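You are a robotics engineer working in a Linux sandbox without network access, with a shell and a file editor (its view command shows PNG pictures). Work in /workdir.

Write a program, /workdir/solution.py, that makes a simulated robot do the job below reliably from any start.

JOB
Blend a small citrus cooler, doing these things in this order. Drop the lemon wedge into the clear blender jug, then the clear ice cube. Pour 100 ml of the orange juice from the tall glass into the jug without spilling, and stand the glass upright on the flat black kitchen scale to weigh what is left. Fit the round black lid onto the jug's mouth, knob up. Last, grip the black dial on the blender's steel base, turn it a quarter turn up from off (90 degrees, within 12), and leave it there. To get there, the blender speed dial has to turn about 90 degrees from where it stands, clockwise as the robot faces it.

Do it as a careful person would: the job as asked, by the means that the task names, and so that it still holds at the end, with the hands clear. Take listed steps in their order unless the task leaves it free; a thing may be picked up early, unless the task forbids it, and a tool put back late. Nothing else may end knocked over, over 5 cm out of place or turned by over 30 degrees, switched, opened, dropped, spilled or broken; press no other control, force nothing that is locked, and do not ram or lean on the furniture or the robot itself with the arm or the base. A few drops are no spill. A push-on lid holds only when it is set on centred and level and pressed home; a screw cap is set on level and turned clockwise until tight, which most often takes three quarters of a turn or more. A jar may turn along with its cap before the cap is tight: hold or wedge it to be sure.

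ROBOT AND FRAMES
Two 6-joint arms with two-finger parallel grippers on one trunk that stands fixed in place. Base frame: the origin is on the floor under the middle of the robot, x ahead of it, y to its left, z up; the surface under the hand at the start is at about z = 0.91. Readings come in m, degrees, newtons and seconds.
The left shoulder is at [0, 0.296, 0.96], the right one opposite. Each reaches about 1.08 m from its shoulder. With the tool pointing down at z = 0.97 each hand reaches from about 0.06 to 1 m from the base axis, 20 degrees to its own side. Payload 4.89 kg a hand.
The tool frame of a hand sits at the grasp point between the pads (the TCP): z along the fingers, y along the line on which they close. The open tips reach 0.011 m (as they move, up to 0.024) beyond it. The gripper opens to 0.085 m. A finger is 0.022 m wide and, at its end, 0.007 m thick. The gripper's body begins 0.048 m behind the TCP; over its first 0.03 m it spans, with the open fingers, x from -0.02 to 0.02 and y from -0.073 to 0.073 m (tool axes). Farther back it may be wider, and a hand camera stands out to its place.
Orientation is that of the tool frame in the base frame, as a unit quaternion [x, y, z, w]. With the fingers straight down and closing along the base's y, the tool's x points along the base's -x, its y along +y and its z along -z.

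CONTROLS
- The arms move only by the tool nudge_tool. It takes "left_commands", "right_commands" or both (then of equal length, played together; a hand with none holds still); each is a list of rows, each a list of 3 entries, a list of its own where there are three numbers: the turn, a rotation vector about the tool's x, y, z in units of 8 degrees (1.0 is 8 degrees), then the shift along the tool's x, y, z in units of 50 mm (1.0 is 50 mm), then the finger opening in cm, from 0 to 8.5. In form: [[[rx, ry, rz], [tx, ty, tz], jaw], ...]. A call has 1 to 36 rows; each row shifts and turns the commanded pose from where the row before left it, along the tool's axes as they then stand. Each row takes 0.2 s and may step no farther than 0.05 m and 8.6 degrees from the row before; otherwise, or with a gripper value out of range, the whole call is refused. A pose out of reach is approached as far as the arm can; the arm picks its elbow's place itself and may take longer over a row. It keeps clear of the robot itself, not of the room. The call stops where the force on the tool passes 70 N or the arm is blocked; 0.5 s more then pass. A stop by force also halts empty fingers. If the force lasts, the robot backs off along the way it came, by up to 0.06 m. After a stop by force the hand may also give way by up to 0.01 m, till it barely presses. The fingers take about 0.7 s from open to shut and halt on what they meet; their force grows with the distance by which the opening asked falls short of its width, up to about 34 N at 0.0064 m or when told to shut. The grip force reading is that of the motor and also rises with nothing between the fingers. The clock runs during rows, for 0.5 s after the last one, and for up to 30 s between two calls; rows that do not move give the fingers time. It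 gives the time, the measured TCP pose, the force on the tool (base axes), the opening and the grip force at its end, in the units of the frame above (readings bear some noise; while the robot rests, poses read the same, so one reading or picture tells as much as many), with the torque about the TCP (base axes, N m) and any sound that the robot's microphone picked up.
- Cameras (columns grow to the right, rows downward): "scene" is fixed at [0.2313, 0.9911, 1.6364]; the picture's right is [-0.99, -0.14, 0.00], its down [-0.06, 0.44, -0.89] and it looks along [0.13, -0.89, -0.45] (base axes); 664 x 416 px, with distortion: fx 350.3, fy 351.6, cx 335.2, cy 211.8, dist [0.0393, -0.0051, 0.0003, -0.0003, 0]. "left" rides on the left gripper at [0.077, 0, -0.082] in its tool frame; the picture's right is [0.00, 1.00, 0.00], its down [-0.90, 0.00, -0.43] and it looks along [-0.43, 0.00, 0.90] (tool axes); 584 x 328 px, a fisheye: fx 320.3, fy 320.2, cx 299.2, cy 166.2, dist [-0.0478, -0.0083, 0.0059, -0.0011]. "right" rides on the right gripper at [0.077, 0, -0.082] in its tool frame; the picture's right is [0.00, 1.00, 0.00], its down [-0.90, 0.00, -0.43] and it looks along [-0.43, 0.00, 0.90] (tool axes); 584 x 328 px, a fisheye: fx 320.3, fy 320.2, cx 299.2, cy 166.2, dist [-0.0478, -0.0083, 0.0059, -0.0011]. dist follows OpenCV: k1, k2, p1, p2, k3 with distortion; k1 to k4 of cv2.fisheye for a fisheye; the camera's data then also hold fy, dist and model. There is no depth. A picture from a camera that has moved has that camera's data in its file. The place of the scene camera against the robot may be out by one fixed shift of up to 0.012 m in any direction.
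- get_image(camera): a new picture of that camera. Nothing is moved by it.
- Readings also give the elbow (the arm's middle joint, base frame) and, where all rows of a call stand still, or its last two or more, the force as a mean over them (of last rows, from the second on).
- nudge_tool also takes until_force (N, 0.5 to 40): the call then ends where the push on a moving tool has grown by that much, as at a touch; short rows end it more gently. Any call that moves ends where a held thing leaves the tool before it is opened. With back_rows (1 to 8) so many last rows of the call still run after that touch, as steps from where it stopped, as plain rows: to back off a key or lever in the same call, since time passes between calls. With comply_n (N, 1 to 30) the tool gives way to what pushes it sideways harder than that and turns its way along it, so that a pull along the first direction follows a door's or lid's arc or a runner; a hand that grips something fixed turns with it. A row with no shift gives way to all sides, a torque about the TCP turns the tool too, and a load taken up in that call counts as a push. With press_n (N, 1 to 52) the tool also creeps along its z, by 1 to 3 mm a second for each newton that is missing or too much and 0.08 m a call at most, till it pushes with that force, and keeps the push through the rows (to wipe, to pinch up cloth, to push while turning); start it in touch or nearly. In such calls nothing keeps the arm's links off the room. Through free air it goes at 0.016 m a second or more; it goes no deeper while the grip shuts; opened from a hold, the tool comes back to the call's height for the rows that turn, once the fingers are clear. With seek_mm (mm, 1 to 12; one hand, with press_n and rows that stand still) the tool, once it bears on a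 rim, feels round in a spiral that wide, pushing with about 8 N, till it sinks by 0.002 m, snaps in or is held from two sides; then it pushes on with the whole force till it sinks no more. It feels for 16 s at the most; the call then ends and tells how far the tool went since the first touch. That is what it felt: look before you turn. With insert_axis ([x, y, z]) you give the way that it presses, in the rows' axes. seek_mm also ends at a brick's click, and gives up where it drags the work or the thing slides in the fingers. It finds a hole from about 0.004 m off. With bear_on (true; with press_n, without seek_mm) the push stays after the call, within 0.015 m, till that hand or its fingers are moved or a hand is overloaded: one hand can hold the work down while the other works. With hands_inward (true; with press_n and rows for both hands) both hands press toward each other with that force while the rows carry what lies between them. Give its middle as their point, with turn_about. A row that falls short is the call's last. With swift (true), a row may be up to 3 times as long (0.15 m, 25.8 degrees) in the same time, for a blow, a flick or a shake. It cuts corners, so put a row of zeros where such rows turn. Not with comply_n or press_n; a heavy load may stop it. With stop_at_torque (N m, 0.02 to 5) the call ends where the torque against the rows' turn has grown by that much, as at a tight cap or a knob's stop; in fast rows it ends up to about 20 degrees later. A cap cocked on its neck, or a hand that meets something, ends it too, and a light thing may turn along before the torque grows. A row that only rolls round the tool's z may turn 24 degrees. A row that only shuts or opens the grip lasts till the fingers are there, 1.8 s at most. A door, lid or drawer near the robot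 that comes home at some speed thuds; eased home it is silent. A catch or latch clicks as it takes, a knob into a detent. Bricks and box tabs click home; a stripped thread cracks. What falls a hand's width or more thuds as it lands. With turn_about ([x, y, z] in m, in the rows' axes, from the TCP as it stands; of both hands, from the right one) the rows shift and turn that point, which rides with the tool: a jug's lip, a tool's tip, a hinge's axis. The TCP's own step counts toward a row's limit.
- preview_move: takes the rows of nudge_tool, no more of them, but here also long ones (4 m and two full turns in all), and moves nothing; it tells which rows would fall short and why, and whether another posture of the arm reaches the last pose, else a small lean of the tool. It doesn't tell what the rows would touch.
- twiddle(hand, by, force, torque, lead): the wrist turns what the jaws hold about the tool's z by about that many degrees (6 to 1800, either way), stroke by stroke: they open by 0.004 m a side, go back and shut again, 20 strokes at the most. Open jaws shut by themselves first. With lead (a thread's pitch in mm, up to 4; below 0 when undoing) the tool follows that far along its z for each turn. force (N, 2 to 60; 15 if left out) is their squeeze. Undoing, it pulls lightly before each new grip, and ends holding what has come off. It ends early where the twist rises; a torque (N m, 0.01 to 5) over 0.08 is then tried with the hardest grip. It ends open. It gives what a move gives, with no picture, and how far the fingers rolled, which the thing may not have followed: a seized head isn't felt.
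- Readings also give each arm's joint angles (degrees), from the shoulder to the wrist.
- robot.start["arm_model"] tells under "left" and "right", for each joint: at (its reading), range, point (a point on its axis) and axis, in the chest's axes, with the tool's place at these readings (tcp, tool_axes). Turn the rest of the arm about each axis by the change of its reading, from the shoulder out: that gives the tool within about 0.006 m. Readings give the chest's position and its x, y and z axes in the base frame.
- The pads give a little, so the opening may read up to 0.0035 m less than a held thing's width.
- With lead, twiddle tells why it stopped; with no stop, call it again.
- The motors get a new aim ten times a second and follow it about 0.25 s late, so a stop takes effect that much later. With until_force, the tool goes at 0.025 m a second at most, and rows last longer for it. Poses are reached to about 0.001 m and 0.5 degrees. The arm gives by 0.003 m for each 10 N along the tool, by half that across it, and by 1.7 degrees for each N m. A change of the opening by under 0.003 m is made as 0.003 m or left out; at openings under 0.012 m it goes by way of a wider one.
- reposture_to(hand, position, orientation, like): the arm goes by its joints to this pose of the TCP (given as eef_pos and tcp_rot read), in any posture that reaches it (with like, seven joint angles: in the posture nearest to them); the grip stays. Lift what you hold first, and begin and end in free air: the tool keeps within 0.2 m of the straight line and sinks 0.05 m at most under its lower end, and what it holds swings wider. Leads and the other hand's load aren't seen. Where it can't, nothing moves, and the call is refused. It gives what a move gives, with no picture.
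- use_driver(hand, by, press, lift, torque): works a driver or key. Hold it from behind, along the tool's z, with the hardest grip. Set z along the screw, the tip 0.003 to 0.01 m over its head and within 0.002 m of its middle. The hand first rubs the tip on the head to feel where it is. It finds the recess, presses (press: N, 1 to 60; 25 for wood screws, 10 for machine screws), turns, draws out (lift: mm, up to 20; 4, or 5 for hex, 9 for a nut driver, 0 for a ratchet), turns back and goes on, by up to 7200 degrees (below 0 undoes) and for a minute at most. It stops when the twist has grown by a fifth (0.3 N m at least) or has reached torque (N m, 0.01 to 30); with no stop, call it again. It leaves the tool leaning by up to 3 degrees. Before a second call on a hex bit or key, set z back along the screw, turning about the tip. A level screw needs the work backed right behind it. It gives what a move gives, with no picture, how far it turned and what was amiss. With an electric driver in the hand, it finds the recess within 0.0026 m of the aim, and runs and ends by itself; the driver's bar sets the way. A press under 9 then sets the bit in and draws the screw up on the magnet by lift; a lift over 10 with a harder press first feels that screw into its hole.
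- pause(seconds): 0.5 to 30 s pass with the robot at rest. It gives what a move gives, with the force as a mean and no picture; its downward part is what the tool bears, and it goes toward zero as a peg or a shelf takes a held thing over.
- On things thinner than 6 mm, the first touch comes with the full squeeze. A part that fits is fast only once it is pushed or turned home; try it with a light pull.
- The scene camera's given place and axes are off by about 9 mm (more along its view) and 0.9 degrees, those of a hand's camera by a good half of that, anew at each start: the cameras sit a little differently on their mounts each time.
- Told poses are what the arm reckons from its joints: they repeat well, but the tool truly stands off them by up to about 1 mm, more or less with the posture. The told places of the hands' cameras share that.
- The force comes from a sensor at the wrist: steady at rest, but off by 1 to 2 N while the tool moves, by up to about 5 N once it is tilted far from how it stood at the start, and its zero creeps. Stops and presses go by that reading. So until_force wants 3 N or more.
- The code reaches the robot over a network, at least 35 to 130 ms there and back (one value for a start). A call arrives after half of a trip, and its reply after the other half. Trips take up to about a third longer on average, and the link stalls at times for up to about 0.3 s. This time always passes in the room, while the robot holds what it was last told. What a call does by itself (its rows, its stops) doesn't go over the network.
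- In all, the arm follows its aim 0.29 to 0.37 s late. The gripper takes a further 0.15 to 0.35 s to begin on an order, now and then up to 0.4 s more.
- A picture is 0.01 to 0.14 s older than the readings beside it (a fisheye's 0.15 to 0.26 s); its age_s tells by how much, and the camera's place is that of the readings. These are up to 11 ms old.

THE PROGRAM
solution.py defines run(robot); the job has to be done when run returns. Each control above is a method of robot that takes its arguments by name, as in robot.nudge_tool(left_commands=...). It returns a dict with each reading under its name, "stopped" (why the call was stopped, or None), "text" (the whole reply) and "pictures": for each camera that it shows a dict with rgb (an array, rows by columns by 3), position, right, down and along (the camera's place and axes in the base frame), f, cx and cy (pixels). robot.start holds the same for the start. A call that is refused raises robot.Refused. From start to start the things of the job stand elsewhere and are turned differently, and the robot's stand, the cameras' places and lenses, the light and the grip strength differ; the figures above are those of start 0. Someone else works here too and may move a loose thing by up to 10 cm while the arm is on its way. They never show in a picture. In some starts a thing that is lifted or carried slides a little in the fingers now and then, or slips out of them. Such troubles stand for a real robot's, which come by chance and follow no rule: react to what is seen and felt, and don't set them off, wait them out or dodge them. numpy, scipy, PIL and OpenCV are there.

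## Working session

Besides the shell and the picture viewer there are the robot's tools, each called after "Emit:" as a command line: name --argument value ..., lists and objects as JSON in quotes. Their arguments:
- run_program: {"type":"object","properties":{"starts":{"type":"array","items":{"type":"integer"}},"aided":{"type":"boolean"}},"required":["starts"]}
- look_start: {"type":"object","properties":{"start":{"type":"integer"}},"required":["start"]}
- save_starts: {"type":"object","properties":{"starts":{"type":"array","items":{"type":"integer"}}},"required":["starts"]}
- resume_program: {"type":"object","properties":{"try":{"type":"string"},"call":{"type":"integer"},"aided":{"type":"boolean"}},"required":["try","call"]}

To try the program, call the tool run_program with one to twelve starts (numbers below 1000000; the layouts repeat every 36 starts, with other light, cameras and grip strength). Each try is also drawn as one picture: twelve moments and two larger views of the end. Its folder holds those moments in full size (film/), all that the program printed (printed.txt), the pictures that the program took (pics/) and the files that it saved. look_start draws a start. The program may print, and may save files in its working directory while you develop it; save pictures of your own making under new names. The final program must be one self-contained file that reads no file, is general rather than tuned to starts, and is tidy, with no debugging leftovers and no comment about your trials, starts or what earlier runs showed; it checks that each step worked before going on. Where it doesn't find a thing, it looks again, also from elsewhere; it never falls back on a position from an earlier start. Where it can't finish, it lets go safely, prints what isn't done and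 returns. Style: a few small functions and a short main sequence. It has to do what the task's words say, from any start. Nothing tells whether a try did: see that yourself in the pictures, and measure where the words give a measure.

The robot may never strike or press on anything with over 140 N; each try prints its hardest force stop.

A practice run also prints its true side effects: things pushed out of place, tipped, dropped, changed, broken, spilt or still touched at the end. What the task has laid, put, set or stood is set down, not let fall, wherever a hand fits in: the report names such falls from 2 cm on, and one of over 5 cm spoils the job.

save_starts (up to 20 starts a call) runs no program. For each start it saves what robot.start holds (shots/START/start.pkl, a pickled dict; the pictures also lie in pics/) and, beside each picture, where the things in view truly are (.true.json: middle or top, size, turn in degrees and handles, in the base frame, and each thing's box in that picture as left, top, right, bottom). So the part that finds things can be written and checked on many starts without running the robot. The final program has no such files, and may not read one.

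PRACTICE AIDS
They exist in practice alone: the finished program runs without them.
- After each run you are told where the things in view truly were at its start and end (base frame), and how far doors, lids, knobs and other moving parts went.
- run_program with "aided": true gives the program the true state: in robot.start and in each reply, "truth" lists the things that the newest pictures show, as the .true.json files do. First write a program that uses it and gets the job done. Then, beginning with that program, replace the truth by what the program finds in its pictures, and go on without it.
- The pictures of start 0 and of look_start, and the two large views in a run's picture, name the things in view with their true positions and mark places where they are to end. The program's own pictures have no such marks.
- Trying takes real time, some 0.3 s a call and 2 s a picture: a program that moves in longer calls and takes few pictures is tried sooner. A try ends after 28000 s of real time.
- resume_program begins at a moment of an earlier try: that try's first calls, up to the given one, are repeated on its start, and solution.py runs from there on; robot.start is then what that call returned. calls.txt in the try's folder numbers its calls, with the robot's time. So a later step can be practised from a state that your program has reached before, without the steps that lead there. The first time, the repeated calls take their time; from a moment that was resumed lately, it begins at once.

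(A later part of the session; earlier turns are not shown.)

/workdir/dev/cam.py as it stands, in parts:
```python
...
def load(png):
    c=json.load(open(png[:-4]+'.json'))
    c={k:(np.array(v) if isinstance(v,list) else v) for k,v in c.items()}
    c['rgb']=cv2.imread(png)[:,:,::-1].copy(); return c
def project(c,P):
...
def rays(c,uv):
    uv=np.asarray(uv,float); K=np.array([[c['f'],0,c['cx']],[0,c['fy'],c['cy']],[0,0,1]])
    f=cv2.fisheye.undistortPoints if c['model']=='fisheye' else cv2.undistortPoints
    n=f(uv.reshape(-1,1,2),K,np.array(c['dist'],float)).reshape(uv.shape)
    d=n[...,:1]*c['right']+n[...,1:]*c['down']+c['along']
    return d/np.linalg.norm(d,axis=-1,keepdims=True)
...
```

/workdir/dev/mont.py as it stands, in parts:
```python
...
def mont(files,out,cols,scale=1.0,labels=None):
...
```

View /workdir/dev/v.png

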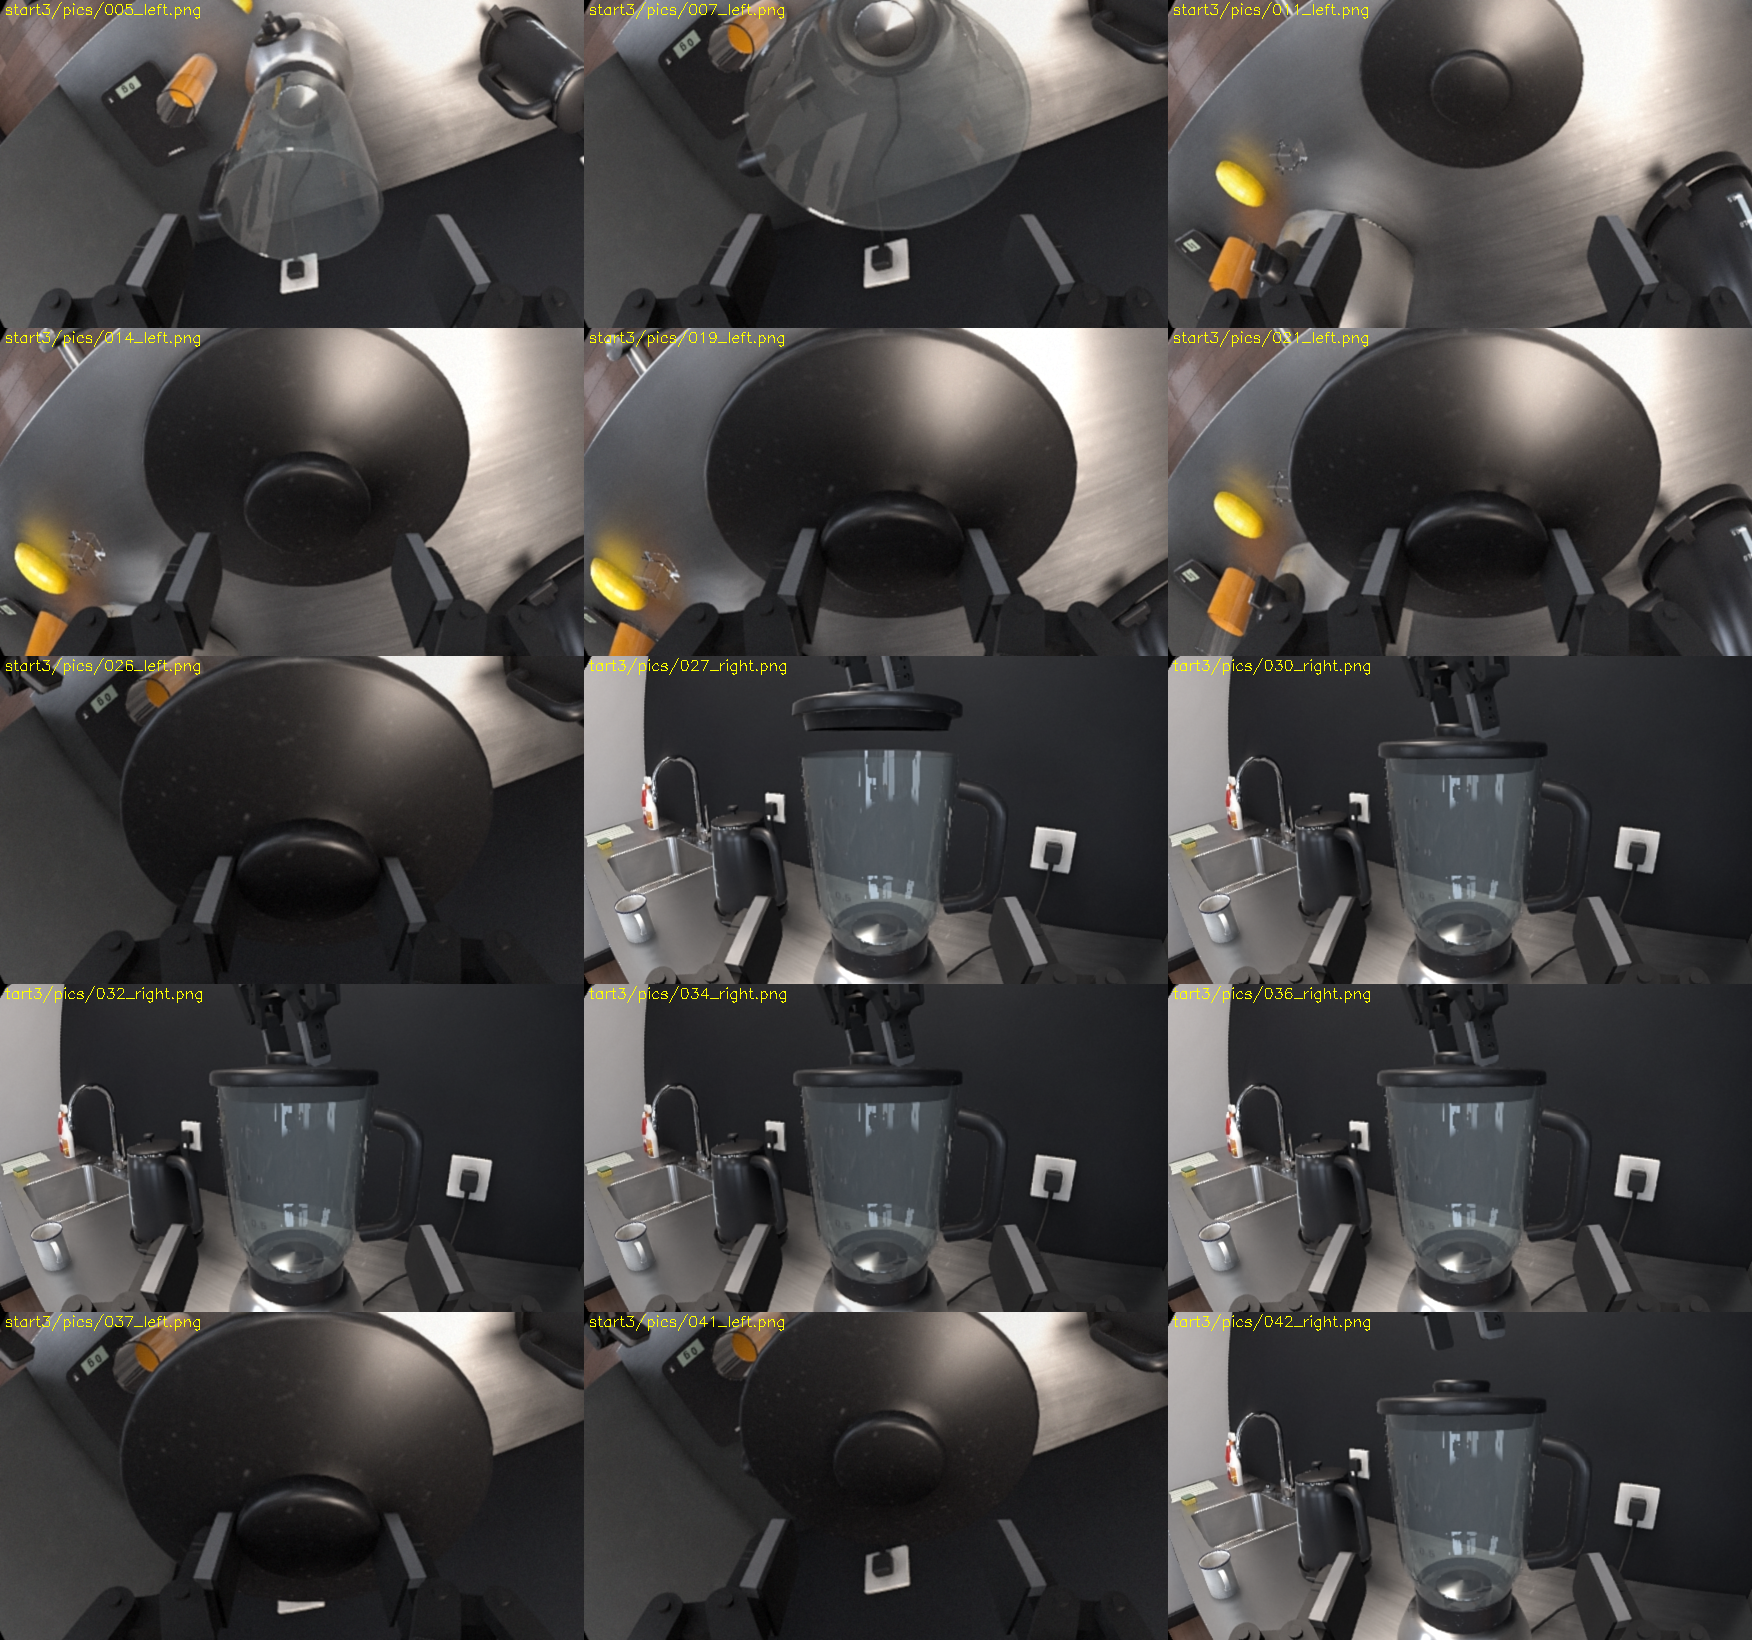

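View /workdir/dev/v2.png

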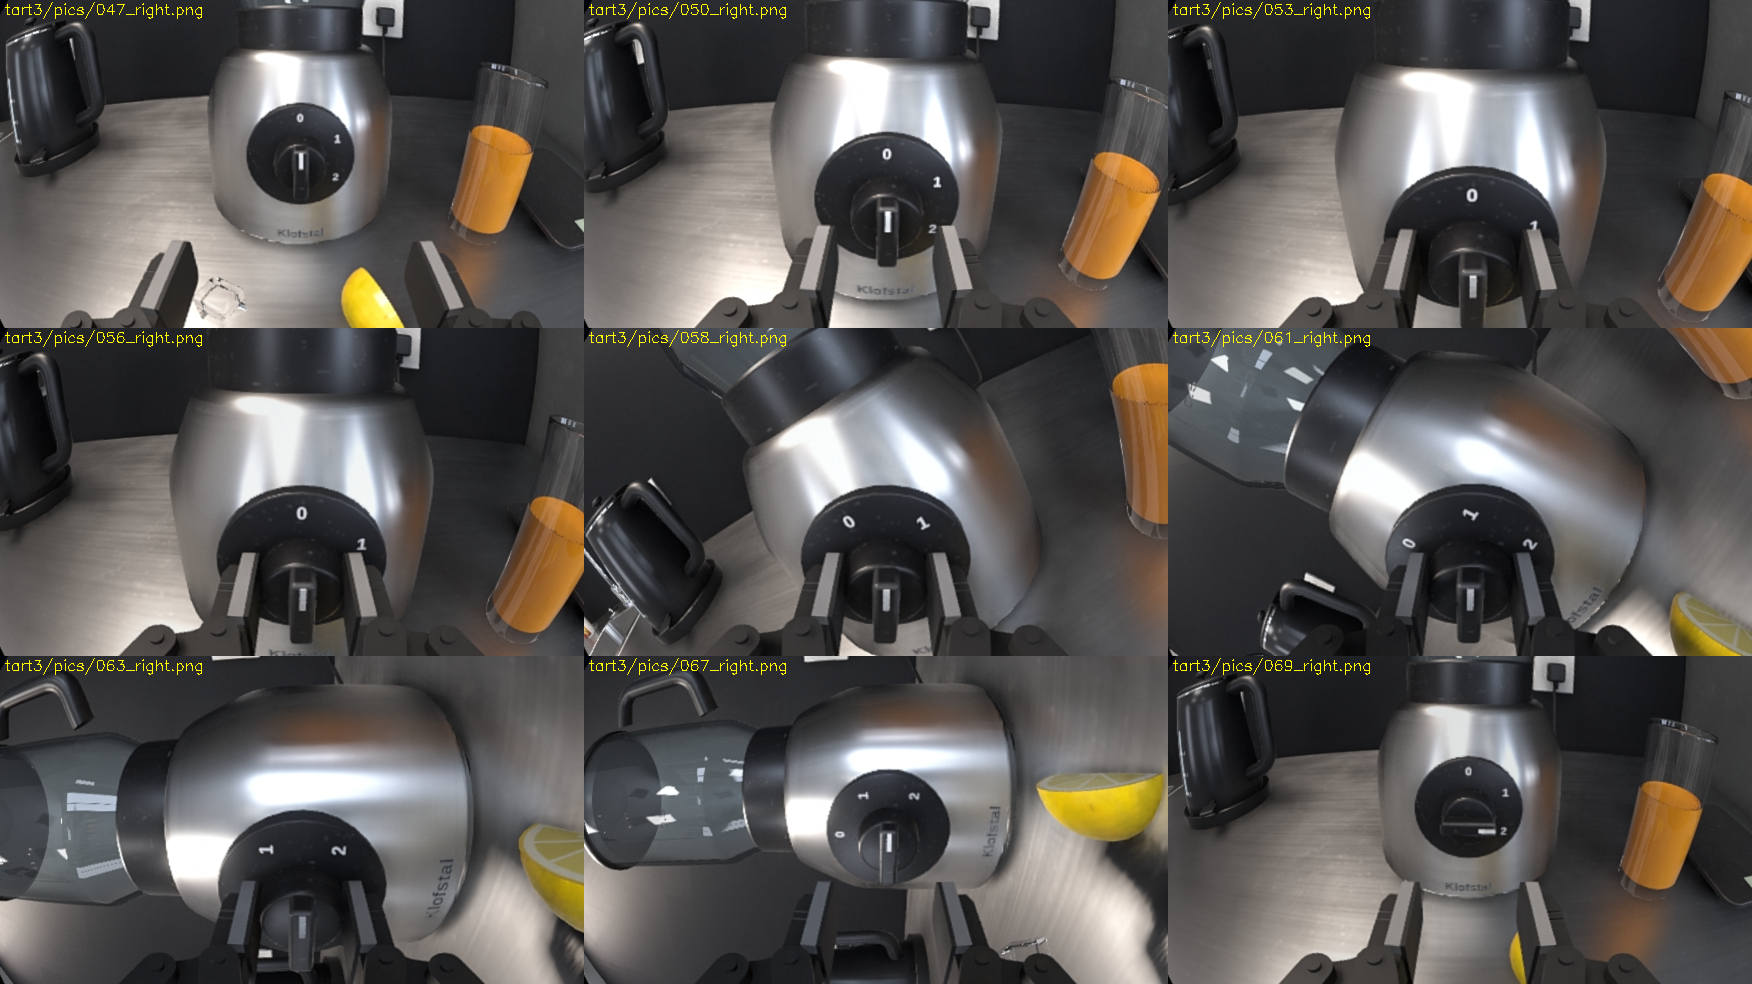

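```bash
cd /workdir; cat > dev/f1.py <<'E'
import sys;sys.path.insert(0,'dev')
from cam import *; from mont import mont
from scipy.spatial.transform import Rotation as Rot
ims=[]
for s,h in [(0,'left'),(1,'right'),(2,'right'),(22,'right'),(18,'left'),(21,'left')]:
    st=pickle.load(open(f'shots/{s}/start.pkl','rb')); c=st['pictures'][h]
    p=np.array(st[h+'_eef_pos']); R=Rot.from_quat(st[h+'_tcp_rot']).as_matrix()
    print(s,h,R.T@(c['position']-p),R.T@c['along'],R.T@c['right'],c['f'],c['cx'],c['cy'],c['rgb'].shape)
    im=cv2.resize(((c['rgb'][:,:,::-1]/255.)**0.6*255).astype(np.uint8),None,fx=3,fy=3,interpolation=cv2.INTER_CUBIC)
    for sg in(1,-1):
        P=np.array([[0.011,0.0426,-0.0265],[0.011,0.0426,0.011],[0.011,0.0496,0.011],[0.011,0.0496,-0.0265],[0.011,0.0426,-0.0265],[-0.011,0.0426,-0.0265],[-0.011,0.0426,0.011],[0.011,0.0426,0.011]])*[1,sg,1]
        uv=project(c,p+P@R.T)
        cv2.polylines(im,[np.round((uv*3+1)*16).astype(np.int32)],False,(0,255,0),1,cv2.LINE_AA,4)
    ims.append(im[600:])
mont(ims,'dev/v.png',1)
E
python3 dev/f1.py
```

```text
0 left [ 0.07613645  0.00053645 -0.08185367] [-4.29594736e-01 -5.94736011e-04  9.03063989e-01] [-3.96999206e-04  1.00000300e+00  5.00793998e-04] 320.3 299.2 166.2 (328, 584, 3)
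1 right [ 7.77000446e-02 -5.54000446e-05 -8.02000000e-02] [-0.43229694  0.0019646   0.9017    ] [ 0.0013     0.9999994 -0.0016   ] 320.3 299.2 166.2 (328, 584, 3)
2 right [ 0.07613905 -0.0003     -0.08055244] [-4.27692943e-01  6.00000000e-04  9.03957193e-01] [ 6.99398601e-04  1.00000000e+00 -3.01399399e-04] 320.3 299.2 166.2 (328, 584, 3)
22 right [ 0.0767  0.0004 -0.0806] [-4.312e-01 -2.000e-04  9.022e-01] [4.e-04 1.e+00 4.e-04] 320.3 299.2 166.2 (328, 584, 3)
18 left [ 0.07623665  0.0008     -0.08175264] [-4.30195338e-01 -3.00000000e-04  9.02762195e-01] [-8.9999820e-04  1.0000000e+00  1.7999982e-06] 320.3 299.2 166.2 (328, 584, 3)
21 left [ 0.0774  0.0009 -0.0817] [-4.316e-01  1.000e-04  9.021e-01] [1.3e-03 1.0e+00 5.0e-04] 320.3 299.2 166.2 (328, 584, 3)
```

View /workdir/dev/v.png

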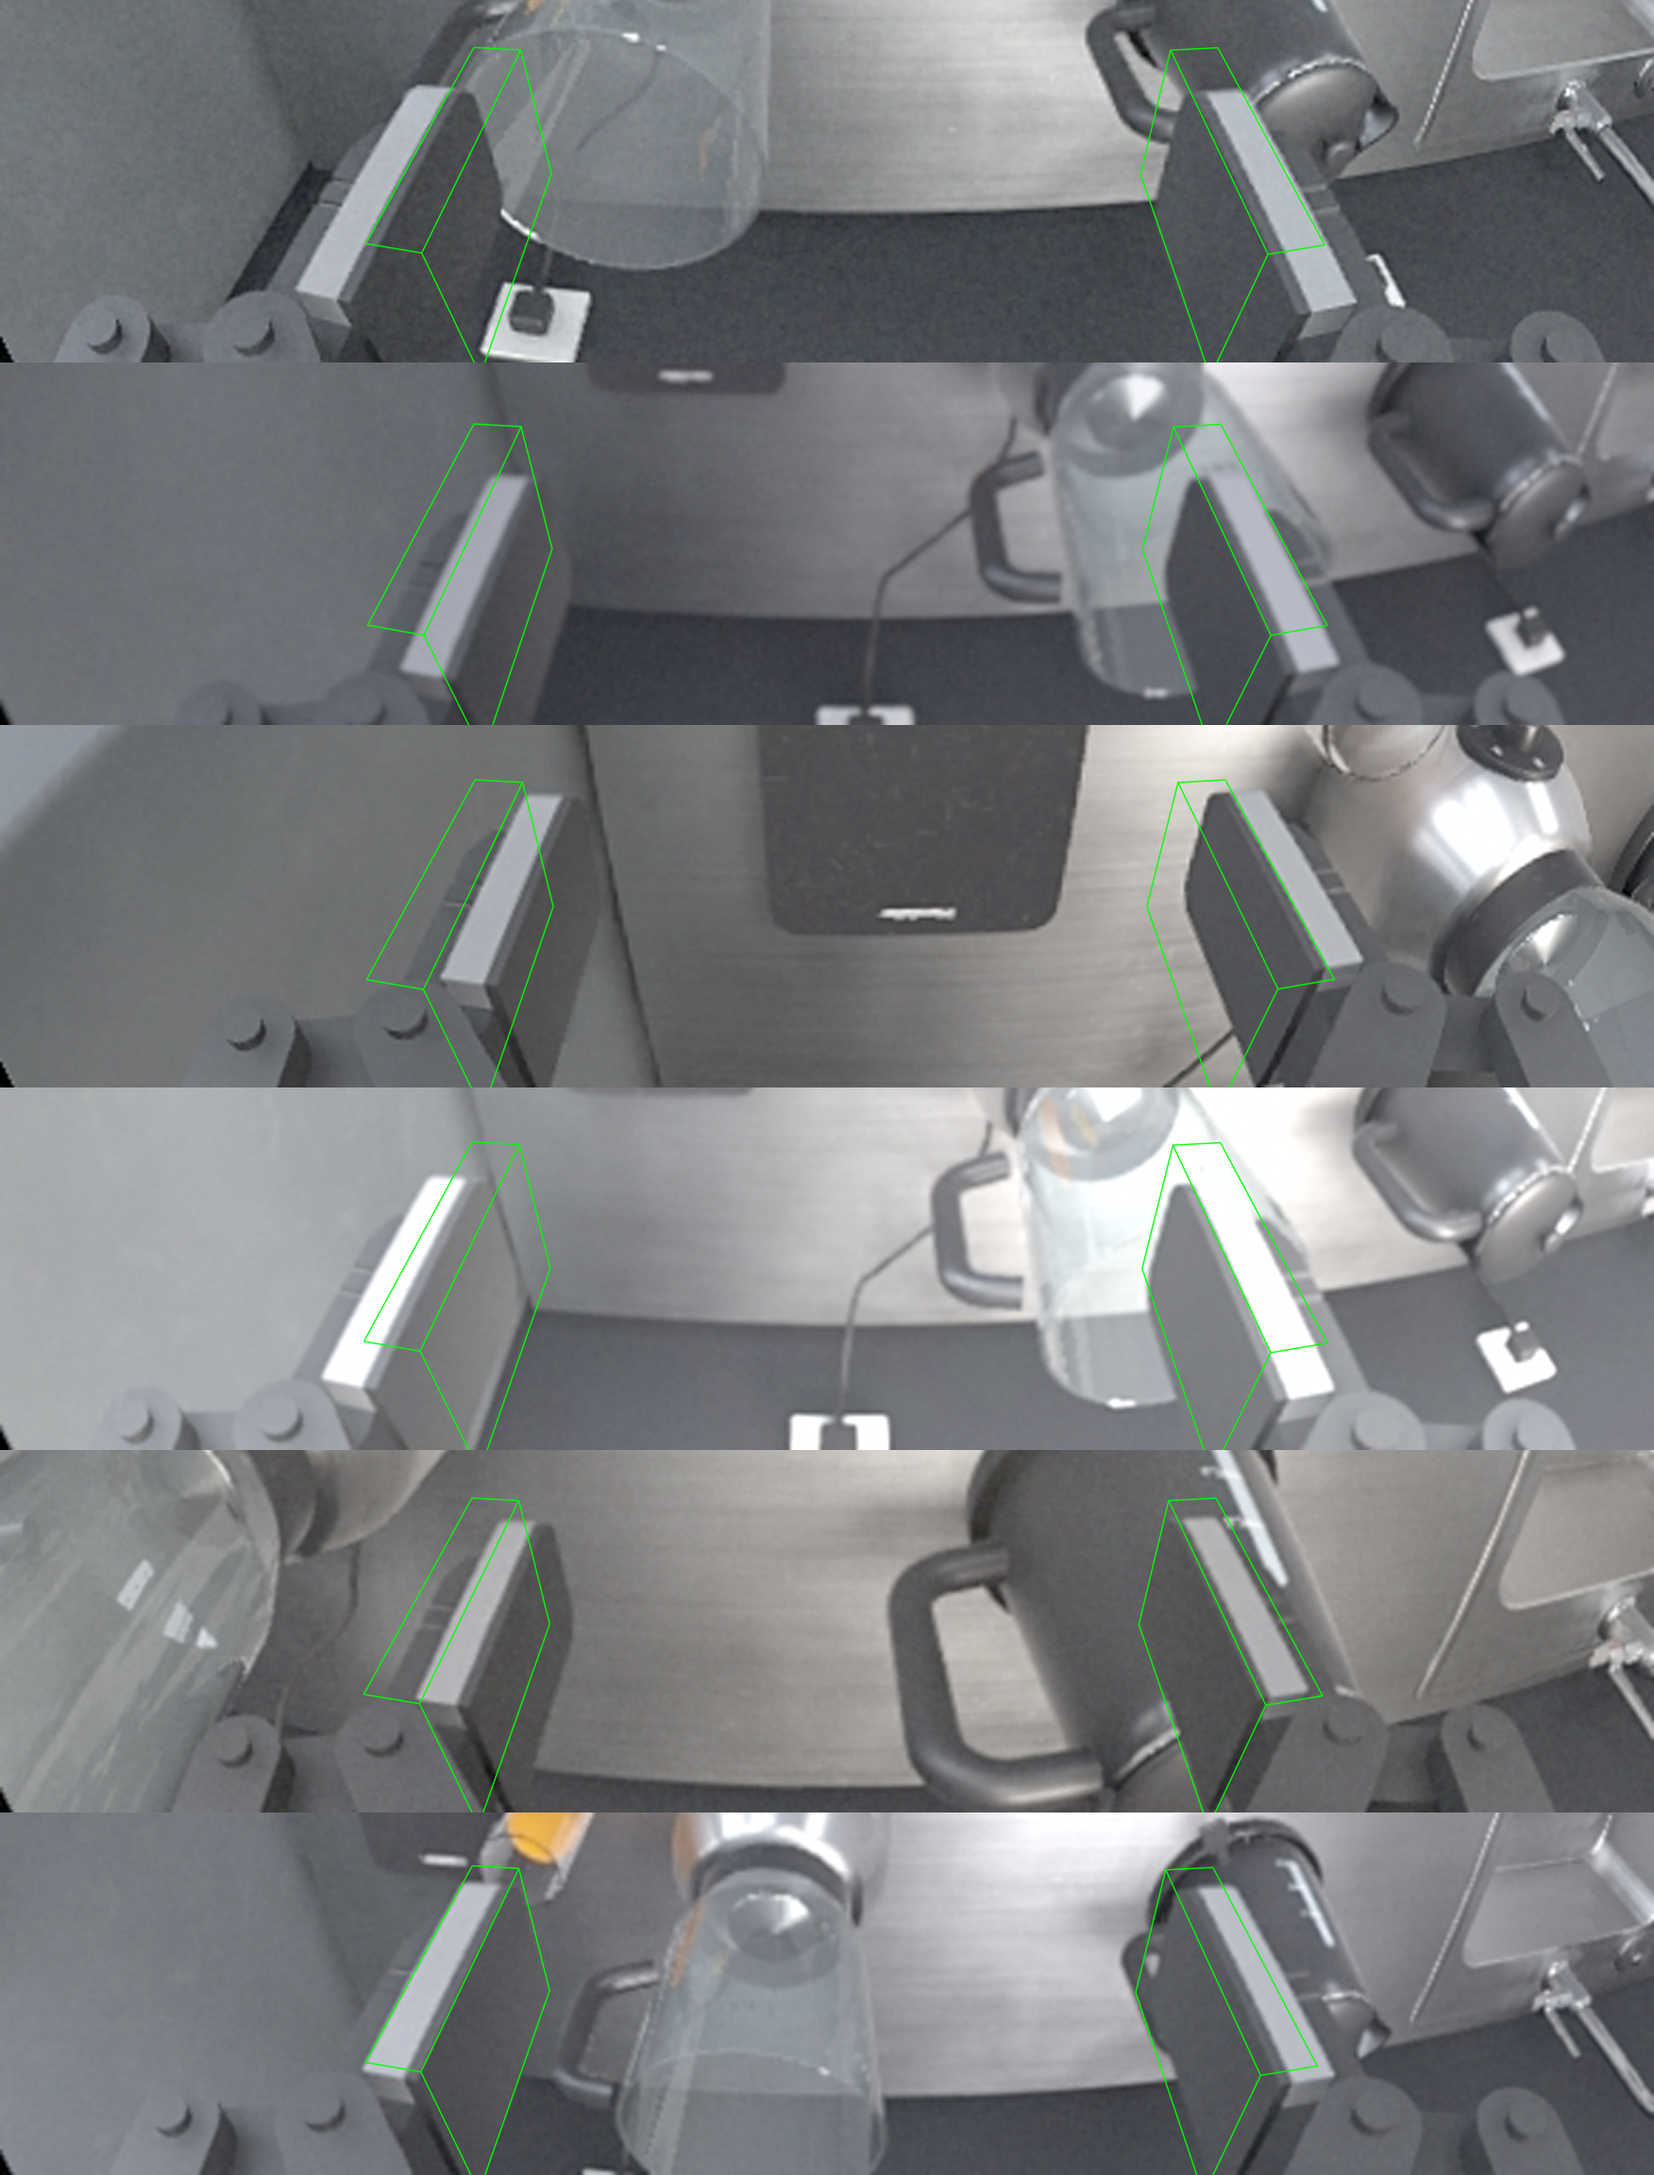

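```bash
cd /workdir; cat > dev/f2.py <<'E'
import sys;sys.path.insert(0,'dev')
from cam import *; from mont import mont; from tab2 import truth
from scipy.spatial.transform import Rotation as Rot
from scipy.optimize import least_squares
from scipy.ndimage import map_coordinates
c=load('shots/0/pics/000_scene.png')
for uv in [(511,130),(497,300),(524,130),(500,130),(476,65),(545,70),(510,52),(510,97)]:
    d=rays(c,np.array([uv],float))[0]; print(uv,c['position']+d*(-c['position'][1]/d[1]))
def shade(c,s=0.8): return cv2.GaussianBlur(np.log(c['rgb'].astype(np.float32).mean(2)+12),(0,0),s)
def samp(im,uv): return map_coordinates(im,[uv[...,1],uv[...,0]],order=1,mode='nearest')
def poly(corners,step):
    out=[]
    for a,b in zip(corners,np.roll(corners,-1,0)):
        n=max(2,int(np.linalg.norm(b-a)/step)); t=((np.arange(n)+1)/(n+1))[:,None]
        out.append(np.stack([a+(b-a)*t,a+(b-a)*(t+0.01)],1))
    return np.concatenate(out)
def strips(d):
    x,y0,y1,z0,z1=d
    return np.concatenate([poly(np.array([[x,a,z0],[x,a,z1],[x,b,z1],[x,b,z0]]),0.0012) for a,b in((y0,y1),(-y1,-y0))])
def proj(c,seg):
    uv=project(c,seg); t=uv[...,1,:]-uv[...,0,:]; t/=np.linalg.norm(t,axis=-1,keepdims=True)+1e-12
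    return uv[...,0,:],np.stack([t[...,1],-t[...,0]],-1)
def edges(im,uv,n,w,sg):
    o=np.arange(-w,w+.01,0.25); pr=samp(im,uv[:,None]+n[:,None]*(o[:,None]+.5))-samp(im,uv[:,None]+n[:,None]*(o[:,None]-.5))
    pr=pr*sg if sg else np.abs(pr); k=pr.argmax(1); 
    return uv+n*o[k][:,None],(pr.max(1)>0.02)&(k>0)&(k<len(o)-1)
D=[0.011,0.0441,0.0496,-0.0265,0.011]
data=[]
for s in range(36):
    st=pickle.load(open(f'shots/{s}/start.pkl','rb'))
    for h in('left','right'):
        c=dict(st['pictures'][h]); p=np.array(st[h+'_eef_pos']); R=Rot.from_quat(st[h+'_tcp_rot']).as_matrix()
        t=dict(c,position=np.array([0.077,0,-0.082]),right=np.array([0,1.,0]),down=np.array([-0.9026,0,-0.4305]),along=np.array([-0.4305,0,0.9026]))
        im=np.sqrt(np.exp(shade(c)))/6
        g=np.arange(-0.014,0.0141,0.001); G=np.stack(np.meshgrid(g,g,g),-1).reshape(-1,3)
        S=strips(D)[::2]
        uv,n=proj(t,S[None]-G[:,None,None])
        sc=np.tanh((samp(im,uv-1.5*n)-samp(im,uv+1.5*n))/0.3).mean(1)
        off=G[sc.argmax()]
        DD=np.array(D)
        for it,w in enumerate([4,3,2]):
            uv,n=proj(t,strips(D)-off) if it==0 else proj(t,f(x))
            e,ok=edges(np.exp(shade(c))/100,uv,n,w,-1)
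            def f(x): return Rot.from_rotvec(-x[3:6]).apply((strips(D)-x[:3]-t['position']).reshape(-1,3)).reshape(-1,2,3)+t['position']
            r=least_squares(lambda x:np.r_[((project(t,f(x)[:,0])-e)*n).sum(1)[ok],x[3:]/0.005],np.r_[off,0,0,0],loss='soft_l1',f_scale=0.3,x_scale=0.001); x=r.x
        data.append((s,h,t,e,n,ok,x))
        print(s,h,round(sc.max(),2),round(sc.min(),2),np.round(x[:3]*1000,1),np.round(np.degrees(x[3:]),2),ok.mean().round(2),np.median(np.abs(r.fun)).round(2))
X=np.array([d[-1] for d in data]); print(X.mean(0),X.std(0))
pickle.dump(data,open('dev/fing.pkl','wb'))
E
python3 dev/f2.py
```

```text
(511, 130) [-0.09503221  0.          1.41152552]
(497, 300) [-0.16945166  0.          0.84927444]
(524, 130) [-1.26737877e-01 -1.11022302e-16  1.41235020e+00]
(500, 130) [-0.06788117  0.          1.41080683]
(476, 65) [0.02101816 0.         1.56868381]
(545, 70) [-0.13998451  0.          1.55719705]
(510, 52) [-5.17677000e-02  1.11022302e-16  1.59715477e+00]
(510, 97) [-7.45245861e-02  1.11022302e-16  1.49429848e+00]
0 left 0.84 -0.47 [-5.2  2.7 13.7] [ 0.03  0.53 -0.07] 0.93 0.7
0 right 0.79 -0.47 [-1.6  1.8  4.6] [-0.27  0.01  0.02] 0.89 0.52
1 left 0.87 -0.54 [ 0.  -1.2  2.4] [ 0.13 -0.04 -0.02] 0.94 0.29
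1 right 0.79 -0.47 [ 5.1 -2.3  6.1] [0.12 0.13 0.14] 0.93 0.49
2 left 0.84 -0.43 [-1.6 -2.2 -3.8] [-0.03 -0.01 -0.  ] 0.9 0.54
2 right 0.84 -0.48 [ 1.5 -6.9 -2.4] [ 0.02  0.18 -0.  ] 0.92 0.54
3 left 0.84 -0.45 [-7.3 -3.1  5.6] [ 0.1  -0.08 -0.2 ] 0.91 0.51
3 right 0.79 -0.42 [ 7.1 -0.3  4.5] [0.38 0.02 0.02] 0.88 0.5
4 left 0.87 -0.44 [ 5.1 -2.5 -7.1] [ 0.24  0.   -0.  ] 0.94 0.63
4 right 0.74 -0.49 [-3.3  0.3  2.9] [-0.03  0.02  0.15] 0.84 0.47
5 left 0.82 -0.49 [-0.4  4.3  1.1] [-0.02 -0.05 -0.07] 0.91 0.49
5 right 0.81 -0.45 [-3.9  2.1  7.5] [-0.07  0.04  0.03] 0.89 0.5
6 left 0.85 -0.46 [11.4 -0.4 -5. ] [-0.02 -0.05 -0.07] 0.94 0.26
6 right 0.84 -0.49 [1.8 0.2 2.5] [ 0.18 -0.1  -0.05] 0.9 0.51
7 left 0.8 -0.46 [6.2 1.4 1.9] [ 0.09  0.15 -0.08] 0.93 0.52
7 right 0.78 -0.45 [ 2.9 -1.6  1.8] [-0.5   0.01  0.36] 0.91 0.51
8 left 0.85 -0.46 [ 0.2 -1.9  1.8] [ 0.27  0.01 -0.15] 0.9 0.56
8 right 0.83 -0.46 [ 1.1 -1.4 -0.2] [ 0.28  0.27 -0.41] 0.91 0.28
9 left 0.83 -0.47 [  4.3   3.1 -10.8] [-0.04  0.03 -0.11] 0.91 0.49
9 right 0.8 -0.48 [ 4.1 -4.2 -2.2] [ 0.2  -0.03 -0.12] 0.86 0.47
10 left 0.69 -0.43 [-1.7  3.3 15.1] [-0.1   0.11  0.03] 0.9 0.54
10 right 0.87 -0.49 [ 4.8  5.2 -3. ] [-0.03 -0.14  0.68] 0.94 0.51
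11 left 0.85 -0.46 [-2.7 -3.2  8.1] [-0.44 -0.04 -0.03] 0.92 0.5
11 right 0.83 -0.46 [4.  4.7 0.4] [-0.02  0.02  0.28] 0.92 0.53
12 left 0.86 -0.5 [ 2.  -1.1  2.8] [-0.35 -0.11  0.  ] 0.94 0.47
12 right 0.78 -0.46 [ 3.1 -3.7 -3.7] [-0.33  0.14  0.04] 0.9 0.5
13 left 0.83 -0.45 [-0.2 -0.9  0.1] [ 0.15  0.47 -0.44] 0.94 0.31
13 right 0.83 -0.47 [-1.7 -3.   8.3] [-0.35  0.39  0.12] 0.94 0.61
14 left 0.8 -0.44 [-3.5 -1.6 -2.4] [-0.05  0.06  0.03] 0.9 0.45
14 right 0.82 -0.44 [  6.8  -0.7 -10.4] [ 0.3  -0.02 -0.01] 0.86 0.49
15 left 0.83 -0.46 [-3.9 -4.  -1.3] [-0.39 -0.19  0.04] 0.91 0.51
15 right 0.76 -0.46 [-4.3 -4.7  3.3] [-0.1  -0.26  0.06] 0.9 0.55
16 left 0.85 -0.49 [-5.8  3.3  8.5] [-0.17 -0.08  0.11] 0.92 0.52
16 right 0.83 -0.48 [-1.4  1.7  6.7] [ 0.52  0.43 -0.05] 0.94 0.49
17 left 0.88 -0.48 [4.2 0.9 0. ] [ 0.14 -0.02 -0.61] 0.91 0.58
17 right 0.8 -0.48 [-0.5  1.8 -0.9] [-0.18  0.03  0.5 ] 0.91 0.27
18 left 0.82 -0.47 [ 4.4 -2.2 -5. ] [-0.33  0.01  0.03] 0.91 0.54
18 right 0.83 -0.48 [2.6 2.1 1.8] [-0.49 -0.11 -0.11] 0.93 0.47
19 left 0.82 -0.44 [-1.5  4.3 -0.6] [-0.08 -0.31  0.11] 0.89 0.49
19 right 0.81 -0.48 [-7.8  3.7  8.8] [-0.07 -0.04  0.  ] 0.88 0.67
20 left 0.88 -0.45 [ 6.1  4.9 -7.3] [ 0.37 -0.05 -0.27] 0.92 0.36
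20 right 0.77 -0.45 [ 8.3 -5.2 -4.2] [-0.04 -0.01  0.52] 0.86 0.47
21 left 0.86 -0.45 [-0.9  0.   5.7] [ 0.07  0.07 -0.13] 0.93 0.51
21 right 0.71 -0.48 [ 1.6 -2.3 -7.1] [-0.01 -0.03  0.24] 0.86 0.51
22 left 0.86 -0.48 [ 0.2 -1.   6.7] [-0.08  0.09 -0.09] 0.92 0.53
22 right 0.81 -0.49 [-1.1  3.1  9. ] [ 0.31 -0.42  0.09] 0.88 0.27
23 left 0.87 -0.53 [-3.3 -1.6 -4.1] [-0.03 -0.44  0.42] 0.94 0.57
23 right 0.79 -0.47 [-1.9 -5.1  2.1] [ 0.15 -0.04  0.01] 0.91 0.57
24 left 0.82 -0.46 [-7.2 -0.3  5.1] [ 0.02  0.04 -0.  ] 0.91 0.54
24 right 0.81 -0.49 [ 0.7 -1.3  1.3] [ 0.44 -0.11  0.1 ] 0.89 0.54
25 left 0.85 -0.47 [-2.3  2.8  5.1] [-0.11  0.15  0.66] 0.91 0.6
25 right 0.78 -0.47 [2.8 3.3 2.7] [ 0.1   0.11 -0.2 ] 0.91 0.26
26 left 0.86 -0.47 [-4.5 -0.4  4.4] [-0.26  0.09  0.02] 0.91 0.46
26 right 0.86 -0.49 [-8.2  2.4  3.2] [-0.33  0.43  0.35] 0.94 0.42
27 left 0.84 -0.45 [-4.6 -0.2  4.3] [0.08 0.14 0.26] 0.91 0.29
27 right 0.83 -0.48 [-2.1 -4.3  3.5] [-0.07  0.01  0.08] 0.91 0.55
28 left 0.83 -0.44 [-3.5 -0.5  4.5] [-0.02 -0.1   0.41] 0.92 0.72
28 right 0.81 -0.45 [-2.3  0.4  1.8] [-0.18 -0.01  0.45] 0.89 0.67
29 left 0.86 -0.46 [ 3.9  1.9 -7.5] [-0.01  0.04 -0.32] 0.91 0.59
29 right 0.81 -0.46 [-1.4 -5.4 -6.1] [ 0.11  0.05 -0.53] 0.89 0.46
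30 left 0.79 -0.48 [-4.6 -1.7 13.3] [-0.05  0.11  0.38] 0.93 0.72
30 right 0.83 -0.47 [-1.1  0.4  7.5] [0.12 0.04 0.01] 0.91 0.68
31 left 0.8 -0.44 [-8.7 -0.1  7.3] [-0.32 -0.43  0.06] 0.88 0.51
31 right 0.78 -0.45 [ 5.1 -3.  -8.4] [ 0.32 -0.01 -0.11] 0.88 0.46
32 left 0.82 -0.51 [1.6 3.1 4.2] [ 0.15 -0.01 -0.46] 0.93 0.49
32 right 0.76 -0.48 [ 4.7 -1.1 -6.3] [0.01 0.03 0.35] 0.85 0.4
33 left 0.84 -0.48 [-1.8  0.3  6. ] [ 0.03  0.32 -0.  ] 0.93 0.51
33 right 0.87 -0.47 [-2.8 -0.2 10.3] [ 0.17 -0.07 -0.18] 0.95 0.6
34 left 0.86 -0.45 [ 3.   4.4 -2.5] [ 0.28 -0.01 -0.06] 0.93 0.49
34 right 0.78 -0.47 [ 3.6 -0.9  2.3] [ 0.05  0.   -0.33] 0.91 0.67
35 left 0.87 -0.5 [ 3.9 -0.5  0.6] [ 0.09 -0.14 -0.41] 0.94 0.51
35 right 0.74 -0.47 [ 8.6  2.4 -8.3] [ 0.18 -0.04 -0.03] 0.84 0.52
[ 2.22120832e-04 -1.69718056e-04  1.53035181e-03  5.11731951e-05
  2.87856167e-04  3.48724021e-04] [0.00431092 0.00279756 0.00571975 0.00382132 0.00311229 0.00446346]
```

```bash
cd /workdir; cat > dev/f3.py <<'E'
exec(open('dev/f2.py').read().split("D=[0.011")[0].split("def shade")[0].split("c=load")[0])
exec("def shade"+open('dev/f2.py').read().split("D=[0.011")[0].split("def shade")[1])
data=pickle.load(open('dev/fing.pkl','rb'))
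D0=np.array([0.011,0.0441,0.0496,-0.0265,0.011]); S0=strips(D0)
def st(D):
    S=S0.copy(); a=np.abs(S[...,1]); S[...,1]=np.sign(S[...,1])*(D[0]+(a-D0[1])/(D0[2]-D0[1])*(D[1]-D[0])); S[...,2]=D[2]+(S[...,2]-D0[3])/(D0[4]-D0[3])*(0.011-D[2]); return S
def res(v):
    out=[]; S=st(v[:3])
    for k,(s,h,t,e,n,ok,x) in enumerate(data):
        x=v[3+6*k:9+6*k]
        P=Rot.from_rotvec(-x[3:6]).apply(S[:,0]-x[:3]-t['position'])+t['position']
        out.append(((project(t,P)-e)*n).sum(1)[ok]*0.5); out.append(x[3:]/0.005); out.append(x[:3]/0.005)
    return np.concatenate(out)
from scipy.sparse import lil_matrix
v=np.r_[D0[1:4],np.concatenate([d[-1] for d in data])]
m=len(res(v)); J=lil_matrix((m,len(v))); J[:,:3]=1; i=0
for k,d in enumerate(data):
    n=d[5].sum()+6; J[i:i+n,3+6*k:9+6*k]=1; i+=n
r=least_squares(res,v,jac_sparsity=J,loss='soft_l1',f_scale=0.2,x_scale=0.001)
X=r.x[3:].reshape(-1,6); print(r.x[:3],X.mean(0)*1000,X.std(0)*1000,np.median(np.abs(r.fun))*2)
E
python3 dev/f3.py
```

```text
[ 0.04479969  0.04991507 -0.02667811] [ 0.95456123 -0.24810683  0.74040901 -0.61830428 -0.24991094  0.00782912] [4.33298424 2.82609901 5.80772728 3.7025652  1.91016363 3.14544011] 0.1721235922227633
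```

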